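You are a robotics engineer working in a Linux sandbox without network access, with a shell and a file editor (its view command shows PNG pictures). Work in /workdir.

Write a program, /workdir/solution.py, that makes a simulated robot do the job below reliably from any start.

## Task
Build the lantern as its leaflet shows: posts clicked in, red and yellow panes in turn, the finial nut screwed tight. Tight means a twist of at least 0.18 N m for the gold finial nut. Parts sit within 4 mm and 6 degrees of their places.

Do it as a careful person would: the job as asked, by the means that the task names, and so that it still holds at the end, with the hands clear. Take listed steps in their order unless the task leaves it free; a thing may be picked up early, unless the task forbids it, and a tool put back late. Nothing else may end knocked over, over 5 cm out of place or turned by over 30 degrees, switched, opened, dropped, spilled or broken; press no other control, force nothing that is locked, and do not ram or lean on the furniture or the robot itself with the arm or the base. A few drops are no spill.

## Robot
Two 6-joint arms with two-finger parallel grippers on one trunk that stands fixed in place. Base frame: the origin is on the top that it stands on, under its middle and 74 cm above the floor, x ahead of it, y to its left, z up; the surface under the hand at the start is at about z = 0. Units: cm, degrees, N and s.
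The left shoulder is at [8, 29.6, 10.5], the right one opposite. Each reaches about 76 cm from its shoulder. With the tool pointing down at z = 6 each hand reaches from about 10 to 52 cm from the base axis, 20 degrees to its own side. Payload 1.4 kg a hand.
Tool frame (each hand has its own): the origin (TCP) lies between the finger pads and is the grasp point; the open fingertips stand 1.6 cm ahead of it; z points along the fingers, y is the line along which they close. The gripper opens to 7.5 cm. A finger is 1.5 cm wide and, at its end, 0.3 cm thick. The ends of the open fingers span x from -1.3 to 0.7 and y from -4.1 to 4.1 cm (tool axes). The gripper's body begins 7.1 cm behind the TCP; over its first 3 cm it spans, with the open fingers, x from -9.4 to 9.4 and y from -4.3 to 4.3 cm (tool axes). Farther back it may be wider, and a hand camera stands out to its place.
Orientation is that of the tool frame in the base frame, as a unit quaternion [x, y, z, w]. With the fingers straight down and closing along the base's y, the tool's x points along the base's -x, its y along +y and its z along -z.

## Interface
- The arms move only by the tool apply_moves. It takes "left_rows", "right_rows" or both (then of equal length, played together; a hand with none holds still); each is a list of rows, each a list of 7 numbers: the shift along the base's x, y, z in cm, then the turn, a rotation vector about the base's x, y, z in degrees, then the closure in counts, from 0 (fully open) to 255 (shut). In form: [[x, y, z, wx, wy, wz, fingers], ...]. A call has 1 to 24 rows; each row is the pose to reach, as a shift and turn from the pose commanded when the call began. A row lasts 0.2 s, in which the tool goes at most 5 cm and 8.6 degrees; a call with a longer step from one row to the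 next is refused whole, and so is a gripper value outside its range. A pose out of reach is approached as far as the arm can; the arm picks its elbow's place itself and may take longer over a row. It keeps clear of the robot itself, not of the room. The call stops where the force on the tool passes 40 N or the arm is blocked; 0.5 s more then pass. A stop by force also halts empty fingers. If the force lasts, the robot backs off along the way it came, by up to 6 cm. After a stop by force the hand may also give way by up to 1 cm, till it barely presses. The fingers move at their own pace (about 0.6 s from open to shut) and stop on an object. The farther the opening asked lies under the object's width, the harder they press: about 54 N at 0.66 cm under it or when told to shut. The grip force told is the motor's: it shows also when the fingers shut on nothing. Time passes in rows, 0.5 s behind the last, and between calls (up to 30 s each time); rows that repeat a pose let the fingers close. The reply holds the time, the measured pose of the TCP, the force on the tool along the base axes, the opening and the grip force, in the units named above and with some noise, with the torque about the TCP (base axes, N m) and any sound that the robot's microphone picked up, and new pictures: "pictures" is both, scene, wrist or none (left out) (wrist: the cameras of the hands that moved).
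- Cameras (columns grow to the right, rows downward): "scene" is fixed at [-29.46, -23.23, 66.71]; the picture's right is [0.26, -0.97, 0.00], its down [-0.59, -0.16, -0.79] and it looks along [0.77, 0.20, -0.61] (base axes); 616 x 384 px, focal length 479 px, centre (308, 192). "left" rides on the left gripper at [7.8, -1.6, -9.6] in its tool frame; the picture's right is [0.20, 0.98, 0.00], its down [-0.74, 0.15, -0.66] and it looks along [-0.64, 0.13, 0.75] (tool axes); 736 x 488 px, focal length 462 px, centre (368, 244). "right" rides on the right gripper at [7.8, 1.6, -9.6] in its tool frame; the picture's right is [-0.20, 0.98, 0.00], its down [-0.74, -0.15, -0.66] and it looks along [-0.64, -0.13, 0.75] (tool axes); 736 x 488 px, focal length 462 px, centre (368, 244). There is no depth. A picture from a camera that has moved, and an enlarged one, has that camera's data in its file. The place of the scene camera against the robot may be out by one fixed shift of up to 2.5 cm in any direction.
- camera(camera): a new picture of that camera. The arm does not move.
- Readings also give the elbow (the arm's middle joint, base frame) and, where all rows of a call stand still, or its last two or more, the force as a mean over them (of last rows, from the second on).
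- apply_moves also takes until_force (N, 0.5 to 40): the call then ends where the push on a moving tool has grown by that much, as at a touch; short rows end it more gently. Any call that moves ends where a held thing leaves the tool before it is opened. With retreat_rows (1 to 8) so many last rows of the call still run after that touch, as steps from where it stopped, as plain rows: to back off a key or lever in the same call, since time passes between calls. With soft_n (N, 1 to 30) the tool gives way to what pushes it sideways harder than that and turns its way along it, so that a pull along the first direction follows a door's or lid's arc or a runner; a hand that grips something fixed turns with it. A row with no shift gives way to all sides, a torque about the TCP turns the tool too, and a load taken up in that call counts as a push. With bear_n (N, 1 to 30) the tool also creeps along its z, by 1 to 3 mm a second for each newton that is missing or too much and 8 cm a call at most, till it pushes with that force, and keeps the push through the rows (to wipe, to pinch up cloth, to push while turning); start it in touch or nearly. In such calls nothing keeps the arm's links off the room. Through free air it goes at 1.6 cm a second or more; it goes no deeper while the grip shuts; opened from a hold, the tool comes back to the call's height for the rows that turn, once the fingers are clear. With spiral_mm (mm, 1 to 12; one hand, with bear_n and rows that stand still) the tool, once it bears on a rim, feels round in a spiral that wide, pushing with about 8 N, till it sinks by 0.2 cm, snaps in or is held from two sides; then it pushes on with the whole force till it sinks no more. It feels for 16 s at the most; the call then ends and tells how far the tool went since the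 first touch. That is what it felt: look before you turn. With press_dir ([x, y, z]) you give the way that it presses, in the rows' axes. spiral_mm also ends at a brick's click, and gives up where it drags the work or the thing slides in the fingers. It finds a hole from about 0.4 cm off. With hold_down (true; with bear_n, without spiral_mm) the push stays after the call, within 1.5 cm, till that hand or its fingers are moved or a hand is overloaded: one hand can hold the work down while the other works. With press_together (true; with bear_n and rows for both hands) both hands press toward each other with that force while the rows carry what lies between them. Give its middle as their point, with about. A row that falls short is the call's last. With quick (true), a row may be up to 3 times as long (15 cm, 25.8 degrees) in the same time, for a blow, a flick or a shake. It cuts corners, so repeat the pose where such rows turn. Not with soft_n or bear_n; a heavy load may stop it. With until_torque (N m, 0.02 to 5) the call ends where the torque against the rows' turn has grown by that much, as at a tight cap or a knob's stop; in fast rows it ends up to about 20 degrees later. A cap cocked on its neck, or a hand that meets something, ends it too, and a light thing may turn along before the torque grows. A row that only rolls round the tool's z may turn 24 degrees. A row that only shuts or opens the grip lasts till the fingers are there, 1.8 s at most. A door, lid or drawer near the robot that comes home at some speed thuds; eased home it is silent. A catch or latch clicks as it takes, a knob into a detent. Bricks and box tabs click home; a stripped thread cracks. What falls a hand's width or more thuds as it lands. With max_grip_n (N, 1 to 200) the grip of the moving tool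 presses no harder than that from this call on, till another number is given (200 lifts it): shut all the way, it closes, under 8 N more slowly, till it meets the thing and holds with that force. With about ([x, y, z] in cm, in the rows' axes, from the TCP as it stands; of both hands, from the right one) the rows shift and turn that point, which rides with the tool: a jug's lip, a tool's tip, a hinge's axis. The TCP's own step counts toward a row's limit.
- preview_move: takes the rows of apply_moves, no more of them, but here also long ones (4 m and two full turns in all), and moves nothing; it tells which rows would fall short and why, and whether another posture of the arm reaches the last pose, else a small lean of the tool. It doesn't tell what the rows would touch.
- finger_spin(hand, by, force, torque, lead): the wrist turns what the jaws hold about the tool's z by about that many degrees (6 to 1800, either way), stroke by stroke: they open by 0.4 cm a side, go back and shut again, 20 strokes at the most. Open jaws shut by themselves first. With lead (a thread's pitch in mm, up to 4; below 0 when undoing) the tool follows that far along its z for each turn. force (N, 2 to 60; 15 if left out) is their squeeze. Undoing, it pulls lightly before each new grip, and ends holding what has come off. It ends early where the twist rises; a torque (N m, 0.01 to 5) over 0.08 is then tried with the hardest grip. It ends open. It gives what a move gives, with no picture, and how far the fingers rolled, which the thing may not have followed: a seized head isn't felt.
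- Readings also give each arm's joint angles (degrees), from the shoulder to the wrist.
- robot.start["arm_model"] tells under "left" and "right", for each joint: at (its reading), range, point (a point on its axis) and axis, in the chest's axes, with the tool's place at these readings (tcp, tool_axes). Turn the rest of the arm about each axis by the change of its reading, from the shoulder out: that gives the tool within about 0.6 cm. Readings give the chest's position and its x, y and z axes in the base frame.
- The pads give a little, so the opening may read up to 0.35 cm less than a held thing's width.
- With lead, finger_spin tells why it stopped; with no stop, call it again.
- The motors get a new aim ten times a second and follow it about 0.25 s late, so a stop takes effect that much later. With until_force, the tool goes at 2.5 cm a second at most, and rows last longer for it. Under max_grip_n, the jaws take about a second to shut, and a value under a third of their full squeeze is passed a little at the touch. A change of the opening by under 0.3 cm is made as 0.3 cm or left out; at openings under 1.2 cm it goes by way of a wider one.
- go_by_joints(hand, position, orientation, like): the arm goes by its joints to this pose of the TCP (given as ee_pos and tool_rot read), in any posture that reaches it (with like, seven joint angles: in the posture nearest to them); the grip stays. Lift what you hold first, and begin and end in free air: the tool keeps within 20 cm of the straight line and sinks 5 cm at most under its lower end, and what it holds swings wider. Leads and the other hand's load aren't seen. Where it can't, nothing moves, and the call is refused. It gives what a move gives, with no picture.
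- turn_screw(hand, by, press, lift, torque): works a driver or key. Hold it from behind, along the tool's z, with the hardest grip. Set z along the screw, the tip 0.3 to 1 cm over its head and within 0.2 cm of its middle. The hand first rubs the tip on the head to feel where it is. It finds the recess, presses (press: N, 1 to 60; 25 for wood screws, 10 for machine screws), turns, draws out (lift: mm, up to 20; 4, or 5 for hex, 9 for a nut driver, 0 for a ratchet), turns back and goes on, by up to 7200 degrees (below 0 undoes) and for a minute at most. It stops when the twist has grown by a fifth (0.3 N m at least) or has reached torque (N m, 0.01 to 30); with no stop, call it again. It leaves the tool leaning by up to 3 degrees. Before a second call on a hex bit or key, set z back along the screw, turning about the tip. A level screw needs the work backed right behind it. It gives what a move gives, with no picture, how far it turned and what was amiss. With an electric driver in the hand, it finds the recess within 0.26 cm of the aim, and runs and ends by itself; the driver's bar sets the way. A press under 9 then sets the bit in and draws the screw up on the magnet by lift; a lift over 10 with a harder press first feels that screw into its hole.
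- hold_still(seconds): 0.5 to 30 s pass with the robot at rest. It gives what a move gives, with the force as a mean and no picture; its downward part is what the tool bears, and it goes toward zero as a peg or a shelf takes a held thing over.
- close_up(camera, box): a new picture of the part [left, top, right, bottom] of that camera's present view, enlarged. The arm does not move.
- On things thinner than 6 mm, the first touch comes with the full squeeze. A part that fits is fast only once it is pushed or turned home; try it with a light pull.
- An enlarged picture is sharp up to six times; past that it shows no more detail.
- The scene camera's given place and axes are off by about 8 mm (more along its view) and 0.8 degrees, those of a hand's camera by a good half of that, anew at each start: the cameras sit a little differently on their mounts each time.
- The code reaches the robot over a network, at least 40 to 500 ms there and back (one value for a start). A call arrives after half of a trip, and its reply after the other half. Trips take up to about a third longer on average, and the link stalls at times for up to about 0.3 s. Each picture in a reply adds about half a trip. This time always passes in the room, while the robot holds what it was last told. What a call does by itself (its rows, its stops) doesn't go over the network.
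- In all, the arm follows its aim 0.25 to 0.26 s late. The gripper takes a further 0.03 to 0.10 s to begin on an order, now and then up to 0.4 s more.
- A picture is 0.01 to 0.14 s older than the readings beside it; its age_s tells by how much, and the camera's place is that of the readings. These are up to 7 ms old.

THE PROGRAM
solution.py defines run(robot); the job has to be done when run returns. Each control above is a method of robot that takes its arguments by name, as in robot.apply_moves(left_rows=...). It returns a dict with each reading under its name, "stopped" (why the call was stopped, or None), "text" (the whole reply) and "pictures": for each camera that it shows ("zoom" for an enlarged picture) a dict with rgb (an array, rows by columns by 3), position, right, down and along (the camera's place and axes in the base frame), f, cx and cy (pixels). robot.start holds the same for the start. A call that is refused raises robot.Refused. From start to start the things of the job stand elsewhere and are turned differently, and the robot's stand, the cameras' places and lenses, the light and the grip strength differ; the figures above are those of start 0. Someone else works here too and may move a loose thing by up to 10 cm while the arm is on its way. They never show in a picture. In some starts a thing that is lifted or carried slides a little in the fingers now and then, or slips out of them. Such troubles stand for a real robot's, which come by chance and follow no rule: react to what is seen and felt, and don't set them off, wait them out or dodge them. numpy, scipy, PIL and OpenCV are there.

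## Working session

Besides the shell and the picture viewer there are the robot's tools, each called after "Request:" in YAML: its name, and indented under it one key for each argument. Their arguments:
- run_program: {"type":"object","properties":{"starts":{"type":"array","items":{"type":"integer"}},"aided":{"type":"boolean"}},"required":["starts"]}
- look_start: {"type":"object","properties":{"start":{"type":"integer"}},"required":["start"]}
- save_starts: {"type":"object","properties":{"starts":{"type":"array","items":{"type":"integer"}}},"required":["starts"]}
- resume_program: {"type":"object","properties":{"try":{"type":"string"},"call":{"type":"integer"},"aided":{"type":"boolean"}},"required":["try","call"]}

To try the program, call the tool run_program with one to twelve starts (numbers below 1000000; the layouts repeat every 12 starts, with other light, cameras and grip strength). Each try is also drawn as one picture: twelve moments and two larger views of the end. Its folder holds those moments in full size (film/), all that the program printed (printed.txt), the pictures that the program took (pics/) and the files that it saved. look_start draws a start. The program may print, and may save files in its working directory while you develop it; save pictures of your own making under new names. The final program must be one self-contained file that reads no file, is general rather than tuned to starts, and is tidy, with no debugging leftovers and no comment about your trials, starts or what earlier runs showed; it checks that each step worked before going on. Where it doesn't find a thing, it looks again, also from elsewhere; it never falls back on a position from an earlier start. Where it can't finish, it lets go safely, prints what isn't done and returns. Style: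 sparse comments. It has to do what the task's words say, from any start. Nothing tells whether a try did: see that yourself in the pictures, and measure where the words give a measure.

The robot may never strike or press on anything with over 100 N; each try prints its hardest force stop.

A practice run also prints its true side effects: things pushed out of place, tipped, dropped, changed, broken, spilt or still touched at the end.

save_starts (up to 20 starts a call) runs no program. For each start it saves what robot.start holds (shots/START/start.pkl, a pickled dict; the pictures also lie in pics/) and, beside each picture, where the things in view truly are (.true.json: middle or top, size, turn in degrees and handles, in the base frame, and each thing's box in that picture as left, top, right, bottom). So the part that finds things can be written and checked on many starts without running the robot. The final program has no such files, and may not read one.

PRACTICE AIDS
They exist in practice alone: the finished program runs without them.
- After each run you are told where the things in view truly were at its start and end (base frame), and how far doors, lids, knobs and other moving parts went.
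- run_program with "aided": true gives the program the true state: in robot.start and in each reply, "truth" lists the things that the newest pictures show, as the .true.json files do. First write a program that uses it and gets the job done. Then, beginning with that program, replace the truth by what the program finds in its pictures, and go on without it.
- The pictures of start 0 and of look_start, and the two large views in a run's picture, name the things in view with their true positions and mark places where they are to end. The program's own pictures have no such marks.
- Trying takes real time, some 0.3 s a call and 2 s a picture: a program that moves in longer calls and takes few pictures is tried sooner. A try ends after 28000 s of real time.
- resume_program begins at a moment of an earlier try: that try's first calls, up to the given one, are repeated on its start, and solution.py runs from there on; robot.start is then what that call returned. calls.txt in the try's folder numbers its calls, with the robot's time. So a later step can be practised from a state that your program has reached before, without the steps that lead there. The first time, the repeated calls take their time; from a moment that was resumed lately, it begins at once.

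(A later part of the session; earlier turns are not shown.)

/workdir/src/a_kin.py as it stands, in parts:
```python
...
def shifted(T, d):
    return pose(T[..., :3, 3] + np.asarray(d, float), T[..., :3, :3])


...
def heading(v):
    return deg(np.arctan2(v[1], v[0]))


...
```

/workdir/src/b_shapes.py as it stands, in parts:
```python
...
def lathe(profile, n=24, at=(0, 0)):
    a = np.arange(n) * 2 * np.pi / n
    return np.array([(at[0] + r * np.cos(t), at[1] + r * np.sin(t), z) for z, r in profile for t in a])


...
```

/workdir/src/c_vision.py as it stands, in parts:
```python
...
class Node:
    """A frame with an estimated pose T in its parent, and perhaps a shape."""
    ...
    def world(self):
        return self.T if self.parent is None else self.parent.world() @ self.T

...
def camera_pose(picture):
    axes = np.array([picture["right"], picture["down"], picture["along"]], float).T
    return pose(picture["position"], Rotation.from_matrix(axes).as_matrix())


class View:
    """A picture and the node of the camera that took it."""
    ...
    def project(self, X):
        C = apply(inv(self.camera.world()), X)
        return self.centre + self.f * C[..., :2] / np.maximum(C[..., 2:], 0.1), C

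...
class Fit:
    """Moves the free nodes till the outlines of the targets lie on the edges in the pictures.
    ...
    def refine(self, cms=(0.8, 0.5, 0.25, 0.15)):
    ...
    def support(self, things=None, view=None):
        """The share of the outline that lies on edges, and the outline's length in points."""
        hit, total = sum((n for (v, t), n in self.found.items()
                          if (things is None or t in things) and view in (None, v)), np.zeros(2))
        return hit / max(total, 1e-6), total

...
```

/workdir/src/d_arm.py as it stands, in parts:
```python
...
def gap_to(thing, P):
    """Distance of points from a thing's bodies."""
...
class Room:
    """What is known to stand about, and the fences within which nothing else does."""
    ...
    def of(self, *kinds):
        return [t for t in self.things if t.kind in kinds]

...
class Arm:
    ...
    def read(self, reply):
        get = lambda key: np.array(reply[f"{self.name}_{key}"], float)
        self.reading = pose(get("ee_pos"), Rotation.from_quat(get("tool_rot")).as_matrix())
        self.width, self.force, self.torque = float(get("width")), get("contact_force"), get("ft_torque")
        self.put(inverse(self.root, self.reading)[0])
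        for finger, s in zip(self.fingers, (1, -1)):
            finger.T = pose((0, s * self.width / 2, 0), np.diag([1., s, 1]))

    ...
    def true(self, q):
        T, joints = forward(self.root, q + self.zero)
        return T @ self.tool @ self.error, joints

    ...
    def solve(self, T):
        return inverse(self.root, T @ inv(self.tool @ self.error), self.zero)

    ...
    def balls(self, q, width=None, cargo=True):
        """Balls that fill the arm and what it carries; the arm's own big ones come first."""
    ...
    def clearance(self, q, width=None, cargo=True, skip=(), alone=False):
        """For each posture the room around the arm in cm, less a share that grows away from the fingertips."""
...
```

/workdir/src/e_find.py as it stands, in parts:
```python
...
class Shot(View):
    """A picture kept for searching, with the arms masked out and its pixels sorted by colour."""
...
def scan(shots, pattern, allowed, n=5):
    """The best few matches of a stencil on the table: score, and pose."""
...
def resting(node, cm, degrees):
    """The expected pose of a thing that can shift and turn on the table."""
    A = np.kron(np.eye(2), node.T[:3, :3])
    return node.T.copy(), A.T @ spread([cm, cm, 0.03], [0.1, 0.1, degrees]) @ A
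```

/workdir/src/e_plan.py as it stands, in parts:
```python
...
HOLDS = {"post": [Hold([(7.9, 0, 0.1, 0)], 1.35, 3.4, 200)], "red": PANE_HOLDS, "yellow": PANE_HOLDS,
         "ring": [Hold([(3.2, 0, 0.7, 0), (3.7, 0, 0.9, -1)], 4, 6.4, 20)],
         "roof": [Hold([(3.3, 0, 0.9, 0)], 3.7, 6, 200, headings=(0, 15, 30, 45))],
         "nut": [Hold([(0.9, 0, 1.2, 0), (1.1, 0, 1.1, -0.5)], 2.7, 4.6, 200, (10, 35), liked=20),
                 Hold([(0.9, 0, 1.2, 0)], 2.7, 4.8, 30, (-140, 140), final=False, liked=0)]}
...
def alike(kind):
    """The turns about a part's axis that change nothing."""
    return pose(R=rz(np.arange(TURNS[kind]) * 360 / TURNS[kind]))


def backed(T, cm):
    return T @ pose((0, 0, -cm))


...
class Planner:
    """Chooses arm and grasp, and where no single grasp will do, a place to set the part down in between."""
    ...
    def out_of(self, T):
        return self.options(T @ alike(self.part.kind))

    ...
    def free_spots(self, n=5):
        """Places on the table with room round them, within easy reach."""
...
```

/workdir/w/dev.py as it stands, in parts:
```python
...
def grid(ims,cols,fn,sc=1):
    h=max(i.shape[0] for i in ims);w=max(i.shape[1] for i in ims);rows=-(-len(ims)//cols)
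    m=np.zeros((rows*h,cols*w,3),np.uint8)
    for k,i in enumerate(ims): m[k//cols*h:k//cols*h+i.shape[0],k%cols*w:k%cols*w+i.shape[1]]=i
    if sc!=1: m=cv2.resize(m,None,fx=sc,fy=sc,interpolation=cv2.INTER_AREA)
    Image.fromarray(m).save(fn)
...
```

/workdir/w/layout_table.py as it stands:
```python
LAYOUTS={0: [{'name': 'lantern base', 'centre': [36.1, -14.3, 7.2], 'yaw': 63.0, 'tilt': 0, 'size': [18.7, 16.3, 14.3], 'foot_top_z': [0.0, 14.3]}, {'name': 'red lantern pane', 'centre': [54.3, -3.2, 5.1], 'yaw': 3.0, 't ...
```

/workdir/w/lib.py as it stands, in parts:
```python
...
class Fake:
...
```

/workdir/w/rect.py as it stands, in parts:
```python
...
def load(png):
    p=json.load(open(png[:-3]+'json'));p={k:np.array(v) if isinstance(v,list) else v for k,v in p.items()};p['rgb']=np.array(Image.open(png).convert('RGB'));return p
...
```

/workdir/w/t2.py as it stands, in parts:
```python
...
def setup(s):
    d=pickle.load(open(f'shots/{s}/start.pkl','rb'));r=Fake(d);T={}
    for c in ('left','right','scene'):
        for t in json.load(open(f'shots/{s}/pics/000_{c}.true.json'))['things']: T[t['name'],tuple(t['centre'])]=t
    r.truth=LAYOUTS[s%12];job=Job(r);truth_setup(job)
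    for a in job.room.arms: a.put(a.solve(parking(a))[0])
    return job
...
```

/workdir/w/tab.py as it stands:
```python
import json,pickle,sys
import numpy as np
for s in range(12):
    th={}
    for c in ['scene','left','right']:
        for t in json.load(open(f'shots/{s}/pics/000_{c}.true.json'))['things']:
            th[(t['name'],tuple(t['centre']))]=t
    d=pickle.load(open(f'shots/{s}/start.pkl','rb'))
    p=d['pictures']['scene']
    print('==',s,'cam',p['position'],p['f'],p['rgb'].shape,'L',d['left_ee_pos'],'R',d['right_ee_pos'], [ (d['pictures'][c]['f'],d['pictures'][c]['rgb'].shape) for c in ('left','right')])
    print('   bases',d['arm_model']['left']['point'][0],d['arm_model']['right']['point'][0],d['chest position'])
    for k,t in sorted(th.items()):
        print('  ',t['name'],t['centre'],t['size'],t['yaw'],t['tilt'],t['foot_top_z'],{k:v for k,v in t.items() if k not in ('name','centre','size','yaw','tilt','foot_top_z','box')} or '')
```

```bash
cd /workdir && for f in w/aid.py w/x.sh w/x3.py w/lib.py w/dev.py w/t2.py w/t13.py w/mont.py; do echo "#### $f"; cat $f; done; python3 - <<'E'
import sys
sys.path.insert(0,'w')
from layout_table import LAYOUTS
print(type(LAYOUTS), LAYOUTS[0])
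E
```

```text
#### w/aid.py

# ---- development aids (never in the final file)
import pickle,time,traceback
from PIL import Image
LOG=[]
class Tap:
    def __init__(s,r): TAP[:]=[s];s.r=r;s.start=r.start;s.Refused=r.Refused;s.truth=r.start.get('truth');s.last=r.start;s.tag='';s.n=0;s.pics=0
    def __getattr__(s,k):
        f=getattr(s.r,k)
        def g(**kw):
            o=f(**kw);s.n+=1
            if 'time' in o: s.last=o
            if o.get('pictures'):
                s.truth=o.get('truth');s.pics+=1
                if 0: LOG.append(dict(tag=s.tag,n=s.n,pictures={c:dict(p) for c,p in o['pictures'].items()},cam=kw.get('camera'),truth=o.get('truth'),last={a:b for a,b in s.last.items() if a not in('pictures','truth')}))
            return o
        return g
def dump(robot): pickle.dump([dict(robot.start)]+LOG,open('log.pkl','wb'))
KINDS={'lantern base':'base','lantern roof':'roof','lantern post':'post','red lantern pane':'red','yellow lantern pane':'yellow','ring light':'ring','gold finial nut':'nut'}
def true_pose(t):
    k=KINDS[t['name']];c=np.array(t['centre'],float)
    if k=='nut' or t['tilt']>30: 
        R=rz(t["yaw"])@ry(t["tilt"]);return pose(c-R[:,2]*t['size'][2]/2,R)
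    return pose([c[0],c[1],t['foot_top_z'][0]],rz(t['yaw']))
def truth_nodes(things): return [Node(KINDS[t['name']],true_pose(t)) for t in things or [] if t['name'] in KINDS]
def show(a,tag=''):
    r=a.reply;print(f"  [{a.robot.n}] {tag}",a.name,'lag',((a.reading-a.command)[:3,3]*10).round(1),'F',a.force,'tq',a.torque,'w',a.width,[l[:170] for l in r['text'].split('\n') if not l.startswith(('left_','right_','chest','time','stops so')) and 'allow a turn' not in l])
def keep(job,fit):
    V=[v for v,_ in fit.looks];N=list(set(n for t in list(fit.things)+[v.camera for v in V]+list(fit.free)+[t for _,T in fit.looks for t in T] for n in t.chain()));I={n:i for i,n in enumerate(N)};I[None]=None
    pickle.dump(dict(nodes=[(n.kind,n.T,I[n.parent]) for n in N],looks=[(v.key,I[v.camera],[I[t] for t in T]) for v,T in fit.looks],free={I[n]:x for n,x in fit.free.items()},things=[I[t] for t in fit.things],truth=job.robot.truth),open(f'k{job.robot.n:04d}.pkl','wb'))
import builtins
def print0(*a,**k):
    if TAP and not getattr(TAP[0],'offline',0):
        with open('dbg.txt','a') as f: builtins.print(*a,file=f)
    else: builtins.print(*a,**k)
_vi=View.__init__
def _view_init(s,p,c):
    _vi(s,p,c);s.key=(np.round(p['position'],2).tolist(),float(p['f']),TAP[0].pics if TAP else 0)
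View.__init__=_view_init;TAP=[]
def rough_racks(room):
    for kinds,rack,pitch in ((('post',),'post rack',(7,7)),(('red','yellow'),'pane rack',(8.6,7.5))):
        P=room.of(*kinds);R=P[0].T[:3,:3];X=np.array([p.place for p in P])@R
        c=(X.min(0)+X.max(0))/2;c[2]=0;room.things.append(Node(rack,pose(R@c,R)))
def draw(fit,view):
    im=(255*(np.clip(view.rgb,0,255)/255)**.8).astype(np.uint8)
    for o,goal,value,reach,noise in getattr(fit,'jobs',[]):
        if o.view is not view: continue
        uv=view.project(o.points())[0];miss=goal-(uv*o.normal).sum(1)[:,None]
        hit=((np.abs(miss)<2.5*noise[:,None])&(value>.25)).any(1)
        for u,h in zip(uv,hit): cv2.circle(im,tuple(np.round(u*8).astype(int)),7,(0,255,0) if h else (0,0,255),-1,cv2.LINE_AA,3)
    return im
def report(job,fit,tag):
    n=job.robot.n;s=[]
    for k,(view,tg) in enumerate(fit.looks):
        s.append('/'.join('%.2f:%d'%fit.support([t],view) for t in tg if t.parent is None or t.parent.kind=='palm')+' all %.2f:%d'%fit.support(None,view))
        Image.fromarray(draw(fit,view)).save(f'f{n:04d}_{k}_{tag.replace(" ","_")}.jpg',quality=88)
    mv=' '.join(f"{nd.kind}({apart(T0,nd.T)[0]*10:.1f},{apart(T0,nd.T)[1]:.1f})" for nd,(T0,_) in fit.free.items() if nd.parent is None or nd.parent.kind=='palm')
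    print(f'  [{n}] {tag}:',' | '.join(s),mv)
def true_of(job,node):
    if node is None: return None
    L=[t for t in job.robot.truth or [] if KINDS.get(t['name'])==node.kind]
    if not L: return None
    c=apply(node.world(),[0,0,L[0]['size'][2]/2]);t=min(L,key=lambda t:norm(c-t['centre']));return (np.round(c-t['centre'],1).tolist(),t['centre'],t['yaw'],t['tilt'])
def truth_setup(job):
    room=job.room;room.things=truth_nodes(job.robot.truth);rough_racks(room);room.widen(room.things)
    for p in room.of('post'): p.attach(room.of('post rack')[0])
    for p in room.of('red','yellow'): p.attach(room.of('pane rack')[0])
    job.base=room.of('base')[0];job.spares=[s for r in room.of('post rack','pane rack') for s in rack_seats(r)]
    for s in job.spares: s.part=min(room.of('post','red','yellow'),key=lambda p:norm(p.place-s.node.place));s.part.rest=s.part.T.copy()
def truth_update(job):
    for t in truth_nodes(job.robot.truth):
        for n in job.room.of(t.kind):
            if t.kind in('base','roof','ring','nut') and n.parent is None and norm(n.place-t.place)>1.5: print('MOVED',t.kind);n.T=t.T
#### w/x.sh
#!/bin/bash
# build an experiment: src + aids + given files
cd /workdir; cat src/*.py w/aid.py "$@" > solution.py; python3 -m py_compile solution.py
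#### w/x3.py
def full_truth(job):
    b=[t for t in job.robot.truth if t['name']=='lantern base'][0]
    k=min(LAYOUTS,key=lambda k:min(norm(np.subtract(t['centre'],b['centre']))+abs(t['yaw']-b['yaw']) for t in LAYOUTS[k] if t['name']=='lantern base')+sum(min(norm(np.subtract(t['centre'],u['centre'])) for t in LAYOUTS[k]) for u in job.robot.truth if u['name'] in KINDS))
    job.robot.truth=LAYOUTS[k];truth_setup(job);return k
def peek(job,tag):
    job.robot.camera(camera='scene');T=job.robot.truth
    print('  PEEK',tag,[(t['name'][-4:],t['centre'],t['yaw'],t['tilt']) for t in T if t['name'] in('lantern base','gold finial nut','lantern roof')])
def screw_test(job,nut,plan,strokes=22):
    arm,base=plan.arm,job.base;other=job.room.other(arm)
    G=inv(nut.T);a=np.arange(-180,181,5)
    at=lambda a,z: pose(np.r_[base.place[:2],z],rz(a))@G
    z=nut.place[2];a0=heading(nut.world()[:3,0]);q,room=arm.solve(at(a0+a,z));ok=(room>4)&(np.abs(q[:,4])<1.2)&(arm.clearance(q,4.6,False,[nut,base]+job.room.of('roof'))>0.5)
    hi=a0+5*(np.argmin(np.r_[ok[36:],False])-1);lo=a0-5*(np.argmin(np.r_[ok[36::-1],False])-1);print('range',lo-a0,hi-a0,'z',z)
    mid=(lo+hi)/2;lo,hi=max(lo,mid-60),min(hi,mid+60);now=a0
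    for k in range(strokes):
        n=int((now-lo)/7)+1
        for part in np.array_split(np.linspace(now,lo,n+1)[1:],2):
            if len(part): arm.play(arm.to_read(at(part,z-.25)),until_torque=.25);show(arm,f'turn {k} z {nut.place[2]:.2f} a {heading(nut.world()[:3,0])-lo:.0f}')
            if arm.reply['stopped']: break
        stopped=arm.reply['stopped'];z=nut.place[2];now=lo+(heading(nut.world()[:3,0])-lo+180)%360-180
        arm.jaws(4.4)
        if k%2==0 or stopped: peek(job,k)
        if stopped and k>1: break
        arm.play(arm.to_read(at(np.linspace(now,hi,int((hi-now)/7)+2)[1:],z+.1)));arm.settle(at(hi,z),.1,1);arm.jaws(0);now=hi
def run(robot):
    robot=Tap(robot);job=Job(robot);room=job.room
    try:
        k=full_truth(job);job.fit_mounts()
        for a in room.arms: a.jaws(0);job.park(a)
        job.calibrate()
        for seat in lantern_seats(job.base)[-1 if k==9 else 0:]:
            for _ in range(4):
                robot.camera(camera='scene');truth_update(job)
                part,plan=job.choose(seat);print(seat.kind,'' if plan.seat is seat else 'DETOUR',plan.seat.node.place.round(1),round(plan.score,1),plan.arm.name,angle(plan.place[:3,2],-UP).round())
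                job.take(part,plan);job.put(part,plan)
                if part.kind in('nut','roof'): peek(job,'put')
                if plan.seat is seat: break
        screw_test(job,part,plan)
    except Exception: traceback.print_exc()
#### w/lib.py
import glob
exec(''.join(open(f).read() for f in sorted(glob.glob('/workdir/src/*.py'))))
exec(open('/workdir/w/dev.py').read());exec(open('/workdir/w/aid.py').read())
np.set_printoptions(suppress=True,precision=2,linewidth=180)
class Fake:
    class Refused(Exception): pass
    def __init__(s,start): s.start=start
def loadfit(run,n):
    k=pickle.load(open(f'{run}/k{n:04d}.pkl','rb'));P=sorted((f for f in glob.glob(run+'/pics/*.png') if '/000_' not in f),key=lambda f:int(f.split('/')[-1].split('_')[0]))
    N=[Node(kind,T) for kind,T,_ in k['nodes']]
    for nd,(_,_,p) in zip(N,k['nodes']): nd.parent=None if p is None else N[p]
    looks=[]
    for (pos,f,i),c,T in k['looks']:
        p=loadpng(P[i-1]);assert norm(p['position']-pos)<.05,(p['position'],pos)
        looks.append((View(p,N[c]),[N[t] for t in T]))
    return Fit(looks,{N[i]:x for i,x in k['free'].items()},[N[i] for i in k['things']]),k['truth']
#### w/dev.py
import pickle,json,glob
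from PIL import Image
def loadpng(png):
    p=json.load(open(png[:-3]+'json'));p={k:np.array(v) if isinstance(v,list) else v for k,v in p.items()};p['rgb']=np.array(Image.open(png).convert('RGB'));return p
def campose(p):
    return pose(p['position'],Rotation.from_matrix(np.array([p['right'],p['down'],p['along']]).T).as_matrix())
def draw(fit,view,S=1,gamma=.8):
    im=(255*(np.clip(view.rgb,0,255)/255)**gamma).astype(np.uint8);im=cv2.resize(im,None,fx=S,fy=S,interpolation=cv2.INTER_CUBIC)
    for o,goal,value,reach,noise in fit.jobs:
        if o.view is not view: continue
        uv=view.project(o.points())[0];miss=goal-(uv*o.normal).sum(1)[:,None]
        hit=((np.abs(miss)<2.5*noise[:,None])&(value>.25)).any(1)
        for u,h in zip(uv,hit):
            cv2.circle(im,tuple(np.round(((u+.5)*S-.5)*8).astype(int)),8,(0,255,0) if h else (0,0,255),-1,cv2.LINE_AA,3)
    return im
def grid(ims,cols,fn,sc=1):
    h=max(i.shape[0] for i in ims);w=max(i.shape[1] for i in ims);rows=-(-len(ims)//cols)
    m=np.zeros((rows*h,cols*w,3),np.uint8)
    for k,i in enumerate(ims): m[k//cols*h:k//cols*h+i.shape[0],k%cols*w:k%cols*w+i.shape[1]]=i
    if sc!=1: m=cv2.resize(m,None,fx=sc,fy=sc,interpolation=cv2.INTER_AREA)
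    Image.fromarray(m).save(fn)
def truth_nodes(things):
    out=[]
    for t in things:
        n=t['name'];c=np.array(t['centre']);R=rz(t['yaw'])
        k={'lantern base':'base','lantern roof':'roof','lantern post':'post','red lantern pane':'red','yellow lantern pane':'yellow','ring light':'ring','gold finial nut':'nut'}.get(n)
        if k and k!='nut': out.append(Node(k,pose([c[0],c[1],t['foot_top_z'][0]],R)))
    return out
#### w/t2.py
exec(open('w/lib.py').read())
import sys;exec(open('w/layout_table.py').read())
def setup(s):
    d=pickle.load(open(f'shots/{s}/start.pkl','rb'));r=Fake(d);T={}
    for c in ('left','right','scene'):
        for t in json.load(open(f'shots/{s}/pics/000_{c}.true.json'))['things']: T[t['name'],tuple(t['centre'])]=t
    r.truth=LAYOUTS[s%12];job=Job(r);truth_setup(job)
    for a in job.room.arms: a.put(a.solve(parking(a))[0])
    return job
for s in map(int,sys.argv[1:]):
    try: job=setup(s)
    except Exception as e: print(s,'setup',repr(e));continue
    room=job.room;out=[];t0=time.time()
    for seat in lantern_seats(job.base):
        for k in range(4):
            t=time.time()
            try: part,p=job.choose(seat)
            except (Trouble,ValueError) as e: out.append(f'{seat.kind}:NONE');break
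            out.append(f"{seat.kind[:2] if p.seat is seat else '~'+seat.kind[:2]}{p.arm.name[0].upper()}{p.score:.0f}/{angle(p.place[:3,2],-UP):.0f}"+(f'({time.time()-t:.0f}s)' if time.time()-t>3 else ''))
            T=p.place@inv(p.pick)@part.world() if p.seat.settled is None else p.seat.node.world()@p.seat.settled
            for sp in job.spares:
                if sp.part is part: sp.part=None
            part.parent,part.T=None,T;part.attach(p.seat.holder);p.seat.part=part
            if p.seat is seat: break
    print(s,f'{time.time()-t0:.0f}s',' '.join(out),flush=True)
#### w/t13.py
exec(open('w/lib.py').read())
import sys
ims=[]
for s in (0,4,7,13,18,23):
    d=pickle.load(open(f'shots/{s}/start.pkl','rb'));room=Room(Fake(d));room.scene=camera_pose(d['pictures']['scene'])
    for c,arm in (('scene',None),('right',room.right)):
        sh=Shot(d['pictures'][c],room,arm);C=sh.colour
        m=C['gold'][...,None]*[255,220,0]+C['red'][...,None]*[255,0,0]+C['wood'][...,None]*[0,120,255]+C['white'][...,None]*[255,255,255]
        m=np.clip(m,0,255)*(.4+.6*sh.open[...,None])+(1-sh.open[...,None])*[0,60,0]
        ims+= [cv2.resize(x.astype(np.uint8),(370,235),interpolation=cv2.INTER_AREA) for x in (sh.rgb,m)]
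grid(ims,4,'w/a.png')
#### w/mont.py
import sys
from PIL import Image, ImageDraw
out=sys.argv[1]; cols=int(sys.argv[2]); sc=float(sys.argv[3]); fs=sys.argv[4:]
ims=[Image.open(f).convert('RGB') for f in fs]
w=int(max(i.width for i in ims)*sc); h=int(max(i.height for i in ims)*sc)
rows=(len(ims)+cols-1)//cols
m=Image.new('RGB',(w*cols,h*rows))
for k,i in enumerate(ims):
    j=i.resize((int(i.width*sc),int(i.height*sc)),Image.LANCZOS)
    ImageDraw.Draw(j).text((3,3),fs[k].split('/')[-1],fill=(0,255,255))
    m.paste(j,((k%cols)*w,(k//cols)*h))
m.save(out)
<class 'dict'> [{'name': 'lantern base', 'centre': [36.1, -14.3, 7.2], 'yaw': 63.0, 'tilt': 0, 'size': [18.7, 16.3, 14.3], 'foot_top_z': [0.0, 14.3]}, {'name': 'red lantern pane', 'centre': [54.3, -3.2, 5.1], 'yaw': 3.0, 'tilt': 0, 'size': [5.1, 0.4, 9.1], 'foot_top_z': [0.5, 9.6]}, {'name': 'yellow lantern pane', 'centre': [62.9, -2.8, 5.1], 'yaw': 3.0, 'tilt': 0, 'size': [5.1, 0.4, 9.1], 'foot_top_z': [0.5, 9.6]}, {'name': 'red lantern pane', 'centre': [62.5, 4.7, 5.1], 'yaw': 3.0, 'tilt': 0, 'size': [5.1, 0.4, 9.1], 'foot_top_z': [0.5, 9.6]}, {'name': 'yellow lantern pane', 'centre': [53.9, 4.2, 5.1], 'yaw': 3.0, 'tilt': 0, 'size': [5.1, 0.4, 9.1], 'foot_top_z': [0.5, 9.6]}, {'name': 'red lantern pane', 'centre': [53.6, 11.7, 5.1], 'yaw': 3.0, 'tilt': 0, 'size': [5.1, 0.4, 9.1], 'foot_top_z': [0.5, 9.6]}, {'name': 'yellow lantern pane', 'centre': [62.2, 12.2, 5.1], 'yaw': 3.0, 'tilt': 0, 'size': [5.1, 0.4, 9.1], 'foot_top_z': [0.5, 9.6]}, {'name': 'ring light', 'centre': [19.6, 14.4, 2.2], 'yaw': -33.0, 'tilt': 0, 'size': [4.1, 4.1, 4.4], 'foot_top_z': [0.0, 4.4]}, {'name': 'lantern roof', 'centre': [35.4, 17.9, 1.9], 'yaw': 0.0, 'tilt': 0, 'size': [18.8, 16.3, 3.7], 'foot_top_z': [0.0, 3.7]}, {'name': 'lantern post',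 'centre': [10.4, -12.5, 5.3], 'yaw': 1.0, 'tilt': 0, 'size': [1.4, 1.4, 9.0], 'foot_top_z': [0.8, 9.8]}, {'name': 'lantern post', 'centre': [17.4, -12.4, 5.3], 'yaw': 1.0, 'tilt': 0, 'size': [1.4, 1.4, 9.0], 'foot_top_z': [0.8, 9.8]}, {'name': 'lantern post', 'centre': [10.3, -5.5, 5.3], 'yaw': 1.0, 'tilt': 0, 'size': [1.4, 1.4, 9.0], 'foot_top_z': [0.8, 9.8]}, {'name': 'lantern post', 'centre': [17.3, -5.4, 5.3], 'yaw': 1.0, 'tilt': 0, 'size': [1.4, 1.4, 9.0], 'foot_top_z': [0.8, 9.8]}, {'name': 'lantern post', 'centre': [10.2, 1.5, 5.3], 'yaw': 1.0, 'tilt': 0, 'size': [1.4, 1.4, 9.0], 'foot_top_z': [0.8, 9.8]}, {'name': 'lantern post', 'centre': [17.2, 1.6, 5.3], 'yaw': 1.0, 'tilt': 0, 'size': [1.4, 1.4, 9.0], 'foot_top_z': [0.8, 9.8]}, {'name': 'gold finial nut', 'centre': [33.0, 5.2, 1.3], 'yaw': -111.0, 'tilt': 101, 'size': [2.8, 2.8, 3.7], 'foot_top_z': [-0.4, 3.0]}]
```

```bash
cd /workdir && ls runs && for d in runs/01[3-9]*; do echo "== $d"; ls $d | head -20; tail -30 $d/printed.txt | cut -c1-260; done; python3 w/tab.py 2>/dev/null | head -40
```

```text
002_start1
003_start4
004_start4
005_start4
006_start4
007_start2
008_start4
009_start0
009_start4
009_start7
010_start7
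011_start7
012_start7
014_start4
014_start9
== runs/014_start4
calls.txt
f0028_0_pre_ring.jpg
f0030_0_at_ring.jpg
f0046_0_pre_ring.jpg
f0049_0_at_ring.jpg
f0057_0_over_ring.jpg
f0057_1_over_ring.jpg
f0061_0_hover_ring.jpg
f0061_1_hover_ring.jpg
f0074_0_pre_post.jpg
f0077_0_at_post.jpg
film
film.png
k0028.pkl
k0030.pkl
k0046.pkl
k0049.pkl
k0057.pkl
k0061.pkl
k0074.pkl
  [46] pre ring: 0.03:167 all 0.03:167 palm(3.3,0.1) ring(0.3,0.0)
  [49] at ring: 0.00:239 all 0.00:239 palm(0.5,0.0) ring(0.3,0.0)
  [52] closed right lag [-0.4  0.3  0.5] F [0.8 0.2 0.3] tq [ 0.04 -0.01  0.06] w 0.0 []
  watch 118 134 1.0 3.6 13.6 [-0.47 -0.85 -0.24] 0.65
  [57] over ring: 0.98:379/0.01:99 all 0.78:479 | 0.98:192/0.08:43 all 0.81:236 palm(1.7,0.3) palm(4.3,0.4) base(0.5,0.0) ring(2.0,1.5)
  [61] hover ring: 0.93:431/0.02:88 all 0.77:520 | 0.97:190/0.11:60 all 0.76:251 palm(0.9,0.1) palm(0.7,0.0) base(0.3,0.0) ring(0.7,0.6)
  miss 0.07 0.8 ([-4.2, -14.8, 14.7], [27.8, 3.8, 2.2], 170.0, 0) ([0.1, -0.4, -0.1], [23.4, -10.6, 7.2], 94.0, 0)
  [65] lower 10.9 at [-0.14 -0.02 10.94] right lag [-0.6  0.1  0.2] F [1.6 0.9 2.1] tq [-0.04  0.08 -0.03] w 0.0 []
  [66] lower -0.1 at [-0.34  1.52  8.99] right lag [0. 0. 0.] F [-0.6 -0.2  0.8] tq [-0.06 -0.12 -0.02] w 0.0 ['stopped in row 10 (right hand): the force on the tool passed its limit at 45 N (the readings are from after the stop); the commanded pose is now the
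post  [23.1 -3.8  1.4] 13.1 left 10.0
  [74] pre post: 1.00:89 all 0.97:309 palm(5.1,1.2) post rack(0.3,0.7)
  [77] at post: 1.00:90 all 0.97:318 palm(0.7,0.1) post rack(0.4,0.2)
  [80] closed left lag [-0.9  1.7  0.7] F [-2.2  0.7  0.6] tq [-0.02  0.01  0.01] w 1.24 []
  watch 19 53 1.0 2.1 12.7 [ 0.86  0.4  -0.31] 0.88
Traceback (most recent call last):
  File "solution.py", line 1337, in run
    job.take(part,plan);job.put(part,plan)
                        ~~~~~~~^^^^^^^^^^^
  File "solution.py", line 1203, in put
    self.watch(arm, points, [backed(goal(), 5), goal(), *map(goal, seat.shifts())])
    ~~~~~~~~~~^^^^^^^^^^^^^^^^^^^^^^^^^^^^^^^^^^^^^^^^^^^^^^^^^^^^^^^^^^^^^^^^^^^^^
  File "solution.py", line 1108, in watch
    other.travel(T[i])
    ~~~~~~~~~~~~^^^^^^
  File "solution.py", line 749, in travel
    path, poses = self.route(goal), []
                  ~~~~~~~~~~^^^^^^
  File "solution.py", line 723, in route
    raise Trouble(f"no clear way for the {self.name} arm")
<run_path>.Trouble: no clear way for the right arm
== runs/014_start9
calls.txt
film
film.png
pics
printed.txt
solution.py
mount left [  0.9  210.92]
mount right [  0.88 206.04]
calib 8 0.71 [1.19 0.59]
Traceback (most recent call last):
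  File "solution.py", line 1336, in run
    part,plan=job.choose(seat);print(seat.kind,'' if plan.seat is seat else 'DETOUR',plan.seat.node.place.round(1),round(plan.score,1),plan.arm.name,angle(plan.place[:3,2],-UP).round())
              ~~~~~~~~~~^^^^^^
  File "solution.py", line 1122, in choose
    raise Trouble(f"no way to grasp the {seat.kind} and bring it in")
<run_path>.Trouble: no way to grasp the nut and bring it in
== 0 cam [-29.46 -23.23  66.71] 479.4 (384, 616, 3) L [38.86, 21.89, 13.37] R [39.84, -29.76, 13.1] [(461.9, (488, 736, 3)), (461.9, (488, 736, 3))]
   bases [6.0, 30.0, -4.09] [6.0, -30.0, -4.09] [-0.0, 0.01, 10.5]
   gold finial nut [33.0, 5.2, 1.3] [2.8, 2.8, 3.7] -111.0 101 [-0.4, 3.0] 
   lantern base [36.1, -14.3, 7.2] [18.7, 16.3, 14.3] 63.0 0 [0.0, 14.3] 
   lantern post [10.2, 1.5, 5.3] [1.4, 1.4, 9.0] 1.0 0 [0.8, 9.8] 
   lantern post [10.3, -5.5, 5.3] [1.4, 1.4, 9.0] 1.0 0 [0.8, 9.8] 
   lantern post [10.4, -12.5, 5.3] [1.4, 1.4, 9.0] 1.0 0 [0.8, 9.8] 
   lantern post [17.2, 1.6, 5.3] [1.4, 1.4, 9.0] 1.0 0 [0.8, 9.8] 
   lantern post [17.3, -5.4, 5.3] [1.4, 1.4, 9.0] 1.0 0 [0.8, 9.8] 
   lantern post [17.4, -12.4, 5.3] [1.4, 1.4, 9.0] 1.0 0 [0.8, 9.8] 
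   lantern roof [35.4, 17.9, 1.9] [18.8, 16.3, 3.7] 0.0 0 [0.0, 3.7] 
   red lantern pane [53.6, 11.7, 5.1] [5.1, 0.4, 9.1] 3.0 0 [0.5, 9.6] 
   red lantern pane [54.3, -3.2, 5.1] [5.1, 0.4, 9.1] 3.0 0 [0.5, 9.6] 
   red lantern pane [62.5, 4.7, 5.1] [5.1, 0.4, 9.1] 3.0 0 [0.5, 9.6] 
   ring light [19.6, 14.4, 2.2] [4.1, 4.1, 4.4] -33.0 0 [0.0, 4.4] 
   yellow lantern pane [53.9, 4.2, 5.1] [5.1, 0.4, 9.1] 3.0 0 [0.5, 9.6] 
   yellow lantern pane [62.2, 12.2, 5.1] [5.1, 0.4, 9.1] 3.0 0 [0.5, 9.6] 
   yellow lantern pane [62.9, -2.8, 5.1] [5.1, 0.4, 9.1] 3.0 0 [0.5, 9.6] 
== 1 cam [-25.41  39.89  67.61] 527.5 (384, 616, 3) L [40.0, 29.74, 11.7] R [39.76, -29.78, 13.12] [(461.9, (488, 736, 3)), (461.9, (488, 736, 3))]
   bases [6.0, 30.0, -4.09] [6.0, -30.0, -4.09] [0.01, -0.01, 10.49]
   gold finial nut [14.4, 3.2, 1.3] [2.8, 2.8, 3.7] 147.0 101 [-0.4, 3.0] 
   lantern base [19.8, -12.8, 7.2] [18.7, 16.3, 14.3] 66.0 0 [0.0, 14.3] 
   lantern post [18.2, 20.0, 5.3] [1.4, 1.4, 9.0] -82.0 0 [0.8, 9.8] 
   lantern post [19.2, 13.1, 5.3] [1.4, 1.4, 9.0] -82.0 0 [0.8, 9.8] 
   lantern post [25.1, 21.0, 5.3] [1.4, 1.4, 9.0] -82.0 0 [0.8, 9.8] 
   lantern post [26.1, 14.0, 5.3] [1.4, 1.4, 9.0] -82.0 0 [0.8, 9.8] 
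   lantern post [32.1, 21.9, 5.3] [1.4, 1.4, 9.0] -82.0 0 [0.8, 9.8] 
   lantern post [33.0, 15.0, 5.3] [1.4, 1.4, 9.0] -82.0 0 [0.8, 9.8] 
   lantern roof [47.3, -14.6, 1.9] [18.8, 16.3, 3.7] -97.0 0 [0.0, 3.7] 
   red lantern pane [28.9, -31.3, 5.1] [5.1, 0.4, 9.1] -103.0 0 [0.5, 9.6] 
   red lantern pane [34.2, -41.4, 5.1] [5.1, 0.4, 9.1] -103.0 0 [0.5, 9.6] 
   red lantern pane [43.5, -34.7, 5.1] [5.1, 0.4, 9.1] -103.0 0 [0.5, 9.6] 
   ring light [44.8, 6.5, 2.2] [4.1, 4.1, 4.4] -24.0 0 [0.0, 4.4] 
   yellow lantern pane [26.9, -39.6, 5.1] [5.1, 0.4, 9.1] -103.0 0 [0.5, 9.6] 
   yellow lantern pane [36.2, -33.0, 5.1] [5.1, 0.4, 9.1] -103.0 0 [0.5, 9.6] 
   yellow lantern pane [41.5, -43.1, 5.1] [5.1, 0.4, 9.1] -103.0 0 [0.5, 9.6] 
== 2 cam [-39.51  83.16 129.82] 527.5 (384, 616, 3) L [39.9, 29.74, 13.21] R [39.89, -29.7, 13.08] [(461.9, (488, 736, 3)), (461.9, (488, 736, 3))]
   bases [6.0, 30.0, -4.09] [6.0, -30.0, -4.09] [-0.0, -0.01, 10.49]
   gold finial nut [4.4, 12.1, 1.3] [2.8, 2.8, 3.7] -74.0 101 [-0.4, 3.0] 
   lantern base [20.2, -7.9, 7.2] [18.7, 16.3, 14.3] -54.0 0 [0.0, 14.3] 
```

View /workdir/start0/pics/000_scene.png

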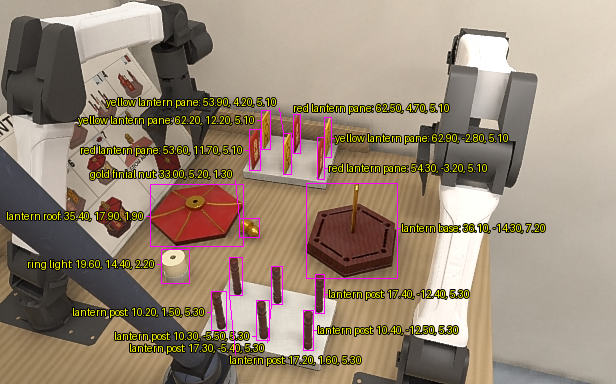

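```bash
cd /workdir && cat > w/t14.py <<'E'
exec(open('w/layout_table.py').read())
import numpy as np
for k in range(12):
    L=LAYOUTS[k];o=[]
    for nm in ('lantern base','lantern roof','ring light','gold finial nut'):
        for t in L:
            if t['name']==nm:o.append(f"{nm.split()[-1] if nm!='ring light' else 'ring'}({t['centre'][0]:.0f},{t['centre'][1]:.0f},{t['yaw']:.0f})")
    for nm in ('post','pane'):
        P=np.array([t['centre'] for t in L if nm in t['name']]);y=[t['yaw'] for t in L if nm in t['name']][0]
        o.append(f"{nm}s{len(P)}({P[:,0].mean():.0f},{P[:,1].mean():.0f},{y:.0f})")
    print(k,' '.join(o))
E
python3 w/t14.py; python3 w/t2.py 3 7 9 8 11
```

```text
0 base(36,-14,63) roof(35,18,0) ring(20,14,-33) nut(33,5,-111) posts6(14,-5,1) panes6(58,4,3)
1 base(20,-13,66) roof(47,-15,-97) ring(45,6,-24) nut(14,3,147) posts6(26,18,-82) panes6(35,-37,-103)
2 base(20,-8,-54) roof(43,-7,-86) ring(19,13,45) nut(4,12,-74) posts6(36,22,-100) panes7(33,-32,-97)
3 base(27,-8,-124) roof(53,-11,-90) ring(51,6,27) nut(49,14,10) posts6(31,21,-85) panes7(42,-31,-93)
4 base(23,-11,94) roof(48,-15,-100) ring(50,14,-154) nut(44,3,176) posts6(33,17,-91) panes6(37,-37,-89)
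5 base(28,-14,-59) roof(50,-15,-95) ring(44,0,145) nut(52,6,145) posts6(39,17,-94) panes6(37,-37,-96)
6 base(24,-13,23) roof(47,-13,-94) ring(52,-32,-72) nut(54,10,-113) posts5(22,16,-99) panes6(33,-37,-89)
7 base(32,-11,-90) roof(51,-11,-90) ring(17,-4,152) nut(55,18,-147) posts6(35,17,-108) panes6(43,-32,-102)
8 base(16,-10,90) roof(40,-6,174) ring(10,3,-1) nut(49,12,-16) posts6(34,20,-78) panes6(30,-33,-82)
9 base(21,-9,-140) roof(47,-11,-95) ring(14,10,-109) nut(51,4,-100) posts6(34,20,-104) panes6(31,-32,-95)
10 base(23,-10,79) roof(51,-9,-85) ring(57,16,59) nut(36,-8,101) posts6(28,18,-115) panes6(43,-32,-96)
11 base(36,-7,-14) roof(34,17,-1) ring(3,15,36) nut(16,-10,152) posts6(16,8,4) panes6(57,2,-3)
3 10s riL9/25 poL12/20 poR12/25 poL12/20 poL13/15 poL13/10 poL12/10 reR11/10 reR9/25 ~reR10/15 reR12/10 yeR11/10 yeR10/25 ~yeR7/30 yeR10/10 roR12/20 nut:NONE
7 12s riR9/25 poR12/25 poR12/30 poL12/25 poL13/15 poL13/15 poL12/25 reR12/10 reR6/10 ~reR10/30 reR12/10 yeR10/20 yeR11/10 ~yeR7/30 yeR10/10 roR12/20 nut:NONE
9 10s riR9/25 poL13/15 poL12/25 poL13/20 poL13/15 poL13/10 poL13/10 reR10/10 reR11/20 reR11/10 yeR12/10 yeR7/25 ~yeR7/30 yeR11/10 roR12/20 ~nuR2/34 nuR10/20
8 16s riL8/40 poL13/10 poR12/25 poL12/20 poL12/25 poL13/20 poL13/15 reL4/60 reR6/0 reR12/20 yellow:NONE yeR11/10 yeR8/25 roR12/20 ~nuR-8/34(5s) ~nuL3/34 nuL10/25
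11 16s ring:NONE poR13/15 poR13/15 poR13/15 poR13/10 poR13/10 poR13/20 reL11/35 reR7/30 reR3/60 yeL9/45 yeR8/45 yeR5/45 roR12/30 ~nuL-1/16(3s) ~nuL2/34 nuL9/30
```

```bash
cd /workdir && cat > w/t15.py <<'E'
exec(open('w/lib.py').read())
import sys;exec(open('w/layout_table.py').read())
for s in range(0,32):
    d=pickle.load(open(f'shots/{s}/start.pkl','rb'));room=Room(Fake(d));room.scene=camera_pose(d['pictures']['scene'])
    tb=[t for c in ('scene','left','right') for t in json.load(open(f'shots/{s}/pics/000_{c}.true.json'))['things'] if t['name']=='lantern base'][0]
    sh=Shot(d['pictures']['scene'],room);t0=time.time();o=[]
    for sc,T in scan([sh],PATTERNS['base'][0],np.ones(GROUND.shape[:2])):
        n=Node('base',T);fit=Fit([(sh,[n])],{n:resting(n,2,10)},[n]).refine((1.8,1.2,.8,.5,.25))
        o.append('%.2f (%.1f,%.1f,%.0f) %.2f:%d'%(sc,*(n.place-tb['centre'])[:2],(heading(n.T[:3,0])-tb['yaw']+30)%60-30,*fit.support()))
    print(s,'%.1fs'%(time.time()-t0),' | '.join(o[:3]))
E
python3 w/t15.py
```

```text
0 0.1s 0.52 (1.9,0.1,-1) 0.29:124 | 0.45 (3.9,0.3,-1) 0.58:122 | 0.43 (-0.3,-0.2,3) 0.22:133
1 0.2s 0.53 (-0.2,-0.3,0) 0.42:137 | 0.43 (1.0,-1.9,-1) 0.92:133 | 0.43 (-1.6,1.4,1) 0.25:137
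2 0.1s 0.63 (-1.7,0.9,-1) 0.91:87 | 0.49 (-3.7,3.9,-4) 0.35:90 | 0.40 (-1.0,2.5,-4) 0.25:88
3 0.1s 0.61 (3.4,0.7,1) 0.78:68 | 0.46 (3.3,0.8,-6) 0.70:63 | 0.45 (5.0,-2.5,-0) 0.33:72
4 0.1s 0.59 (1.5,-0.3,1) 0.97:126 | 0.44 (1.3,1.9,1) 0.31:128 | 0.43 (-1.2,1.0,1) 0.29:129
5 0.1s 0.51 (-2.4,-7.5,-1) 0.91:32 | 0.43 (-2.3,-7.6,1) 0.91:32 | 0.42 (-4.6,-3.1,-8) 0.29:32
6 0.2s 0.65 (-0.4,-1.8,0) 0.88:105 | 0.45 (-2.1,-0.5,1) 0.31:110 | 0.43 (-0.1,0.4,-1) 0.33:107
7 0.1s 0.82 (-0.7,1.6,-1) 0.78:123 | 0.41 (-6.0,4.8,-3) 0.15:125 | 0.40 (-4.0,-0.2,-4) 0.21:122
8 0.1s 0.55 (1.1,0.9,1) 0.87:81 | 0.48 (1.1,0.9,4) 0.80:81 | 0.42 (-2.5,3.1,-5) 0.23:80
9 0.1s 0.54 (-1.3,-2.2,-1) 0.92:80 | 0.48 (-1.3,-2.2,-1) 0.92:80 | 0.41 (-2.2,1.8,3) 0.22:84
10 0.1s 0.83 (-0.2,0.2,0) 0.78:108 | 0.42 (0.2,2.3,-4) 0.28:108 | 0.42 (-1.7,1.6,-0) 0.27:108
11 0.1s 0.50 (-0.4,-0.4,0) 0.90:121 | 0.46 (-2.7,-0.1,-27) 0.13:125 | 0.44 (-0.4,-0.4,0) 0.91:123
12 0.1s 0.52 (2.5,2.4,-2) 0.93:36 | 0.48 (1.3,3.4,21) 0.25:42 | 0.47 (-2.1,1.7,15) 0.30:40
13 0.1s 0.53 (1.3,-3.6,-0) 0.63:119 | 0.44 (-0.6,-0.3,-0) 0.22:130 | 0.39 (2.4,-5.3,1) 0.38:116
14 0.1s 0.55 (-0.7,-2.0,9) 0.61:75 | 0.49 (-4.0,-2.2,-3) 0.24:87 | 0.47 (-2.4,-6.1,0) 0.24:90
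15 0.1s 0.56 (2.2,-1.1,-1) 0.83:74 | 0.51 (2.1,-1.0,1) 0.82:76 | 0.41 (0.3,2.8,-2) 0.29:70
16 0.1s 0.84 (0.1,1.7,-0) 0.77:107 | 0.41 (0.2,0.1,1) 0.47:107 | 0.41 (-0.7,1.3,-2) 0.39:107
17 0.1s 0.48 (-4.3,-5.8,-26) 0.14:74 | 0.47 (-1.6,-5.7,0) 0.63:64 | 0.44 (-4.3,-2.1,15) 0.12:64
18 0.2s 0.54 (1.1,-1.2,1) 0.96:121 | 0.47 (-0.4,-0.1,0) 0.32:122 | 0.41 (-2.0,1.4,-11) 0.16:131
19 0.1s 0.36 (-0.9,-2.4,4) 0.30:27 | 0.35 (-4.7,-2.9,10) 0.28:28 | 0.34 (-5.9,-3.9,13) 0.26:30
20 0.1s 0.78 (-1.0,-0.5,1) 0.68:124 | 0.41 (-1.1,1.9,3) 0.30:125 | 0.40 (0.7,0.6,4) 0.29:124
21 0.1s 0.52 (-0.0,-3.9,-24) 0.22:80 | 0.44 (-4.3,-4.6,24) 0.10:92 | 0.42 (1.7,-6.9,1) 0.33:91
22 0.2s 0.85 (-0.5,-1.4,0) 0.95:116 | 0.42 (-0.6,-3.4,18) 0.25:116 | 0.41 (-0.2,0.2,1) 0.33:116
23 0.1s 0.49 (1.5,-1.3,1) 0.57:124 | 0.41 (0.3,-3.2,0) 0.20:127 | 0.41 (-0.5,-0.8,0) 0.22:128
24 0.1s 0.54 (2.9,0.1,0) 0.85:65 | 0.49 (-1.2,1.2,-29) 0.12:72 | 0.47 (4.1,2.5,1) 0.15:76
25 0.1s 0.68 (0.0,-2.4,0) 0.81:104 | 0.44 (-1.9,0.1,3) 0.29:106 | 0.40 (0.8,-0.7,-1) 0.31:103
26 0.2s 0.83 (-1.4,0.6,-0) 0.78:129 | 0.43 (-1.5,0.7,2) 0.72:129 | 0.41 (-1.3,0.8,-0) 0.70:129
27 0.2s 0.84 (0.2,0.7,-1) 0.87:107 | 0.41 (-0.7,-0.7,-3) 0.39:107 | 0.41 (-1.6,0.8,2) 0.34:107
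28 0.1s 0.51 (-4.6,-1.4,2) 0.22:84 | 0.42 (-5.7,2.3,3) 0.17:70 | 0.40 (-1.9,0.5,0) 0.89:63
29 0.1s 0.48 (4.9,-2.2,-2) 0.91:31 | 0.45 (3.7,-2.4,-16) 0.35:35 | 0.45 (4.9,-2.2,-1) 0.91:31
30 0.1s 0.48 (1.3,-1.5,0) 0.56:103 | 0.39 (-1.6,1.0,0) 0.14:111 | 0.38 (2.1,0.8,5) 0.22:109
31 0.1s 0.79 (-1.1,0.3,-1) 0.73:118 | 0.43 (-4.9,2.5,3) 0.18:121 | 0.41 (-1.0,4.7,-6) 0.18:121
```

```bash
cd /workdir && cat > w/t16.py <<'E'
src=open('w/t2.py').read().split('for s in map')[0];exec(src)
def why(job,part):
    room=job.room;P=Planner(room,part)
    for arm in room.arms:
        for hold in HOLDS[part.kind]:
            T=(part.world()@alike(part.kind))[None]@hold.poses[:,None];T=T.reshape(-1,4,4)
            q,r=arm.solve(T);r5=arm.solve(backed(T,5))[1];r3=arm.solve(shifted(T,(0,0,3)))[1]
            ok=(np.minimum(np.minimum(r,r5),r3)>3)&(np.abs(q[:,4])<1.25)&(T[:,2,2]<-.2)
            if not ok.any(): print(arm.name,hold.final,'unreachable');continue
            Q=q[ok];c=arm.clearance(Q,hold.opening,False,[part],True)
            B,rr=arm.balls(Q,hold.opening,False);fl=(B[...,2]-rr-.8*(rr>1.45)).min(1)
            print(arm.name,hold.final,ok.sum(),'floor ok',(fl>.05).sum(),'clear',(c>.05).sum(),'best',c.max().round(2))
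            if (fl>.05).any():
                i=np.argmax(np.where(fl>.05,c,-99));g=rr+.8*(rr>1.45)
                print('   best',T[ok][i][:3,2].round(2),{t.kind:(gap_to(t,B[i])-g).min().round(1) for t in room.things+[room.pole] if t is not part and (gap_to(t,B[i])-g).min()<2},'fl',fl[i].round(2),'c',c[i].round(2))
for s,k in ((3,'nut'),(7,'nut'),(9,'nut'),(11,'ring')):
    job=setup(s);print('==',s)
    if k=='nut':
        for t in job.room.of('post','red','yellow','roof','ring'): job.room.things.remove(t)
    why(job,job.room.of(k)[0])
    part=job.room.of(k)[0];P=Planner(job.room,part);P.picks=P.out_of(part.world());print('picks',[(a.name,h.final,np.isfinite(v[0]).sum(),v[0].max().round(1)) for (a,h),v in P.picks.items()]);print(np.round(P.free_spots()))
E
python3 w/t16.py
```

```text
== 3
left True unreachable
left False 132 floor ok 38 clear 32 best 1.01
   best [ 0.24  0.04 -0.97] {} fl 1.01 c 1.01
right True unreachable
right False 73 floor ok 4 clear 4 best 0.49
   best [ 0.6   0.22 -0.77] {'post rack': np.float64(0.6)} fl 0.49 c 0.49
picks [('left', True, np.int64(0), np.float64(-inf)), ('left', False, np.int64(7), np.float64(5.9)), ('right', True, np.int64(0), np.float64(-inf)), ('right', False, np.int64(3), np.float64(3.5))]
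[[ 12.   6.   0.]
 [ 36.   8.   0.]
 [ 20.   8.   0.]
 [ 46. -14.   0.]
 [ 12.  -2.   0.]]
== 7
left True unreachable
left False 142 floor ok 28 clear 0 best -0.08
   best [ 0.55  0.36 -0.75] {'post rack': np.float64(0.0)} fl 0.92 c -0.08
right True unreachable
right False 44 floor ok 0 clear 0 best -2.21
picks [('left', True, np.int64(0), np.float64(-inf)), ('left', False, np.int64(0), np.float64(-inf)), ('right', True, np.int64(0), np.float64(-inf)), ('right', False, np.int64(0), np.float64(-inf))]
[[12. -4.  0.]
 [16.  2.  0.]
 [22.  6.  0.]
 [12.  8.  0.]
 [42. 28.  0.]]
== 9
left True unreachable
left False 225 floor ok 45 clear 14 best 0.4
   best [ 0.15 -0.1  -0.98] {} fl 0.63 c 0.4
right True unreachable
right False 110 floor ok 13 clear 7 best 0.49
   best [ 0.26  0.62 -0.74] {} fl 0.49 c 0.49
picks [('left', True, np.int64(0), np.float64(-inf)), ('left', False, np.int64(11), np.float64(3.6)), ('right', True, np.int64(0), np.float64(-inf)), ('right', False, np.int64(5), np.float64(4.1))]
[[ 40. -16.   0.]
 [ 32.   6.   0.]
 [ 12.   8.   0.]
 [ 20.  10.   0.]
 [ 42.  -8.   0.]]
== 11
left True 767 floor ok 713 clear 2 best 0.71
   best [ 0.17 -0.01 -0.98] {'pole': np.float64(0.7)} fl 2.9 c 0.71
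right True 584 floor ok 455 clear 0 best -0.1
   best [-0.56  0.14 -0.82] {'post': np.float64(0.8), 'pole': np.float64(0.6)} fl 2.91 c -0.1
picks [('left', True, np.int64(0), np.float64(-inf)), ('right', True, np.int64(0), np.float64(-inf))]
[[ 42. -26.   0.]
 [ 34. -26.   0.]
 [ 24. -22.   0.]
 [ 20.  -6.   0.]
 [ 26.   6.   0.]]
```

```bash
cd /workdir && cat > w/t17.py <<'E'
exec(open('w/lib.py').read())
ims=[]
for s in (11,23,2,7,4,18):
    d=pickle.load(open(f'shots/{s}/start.pkl','rb'));p=d['pictures']['scene'];v=View(p,Node(None,camera_pose(p)))
    im=np.ascontiguousarray(p['rgb']).copy()
    for z in (0,10,20,30,40):
        uv=v.project(lathe([(z,3)],24,(-2,0)))[0];cv2.polylines(im,[uv.astype(np.int32)],True,(0,255,0),1)
    ims.append(im)
grid(ims,2,'w/a.png')
E
python3 w/t17.py
```

```text
(no output)
```

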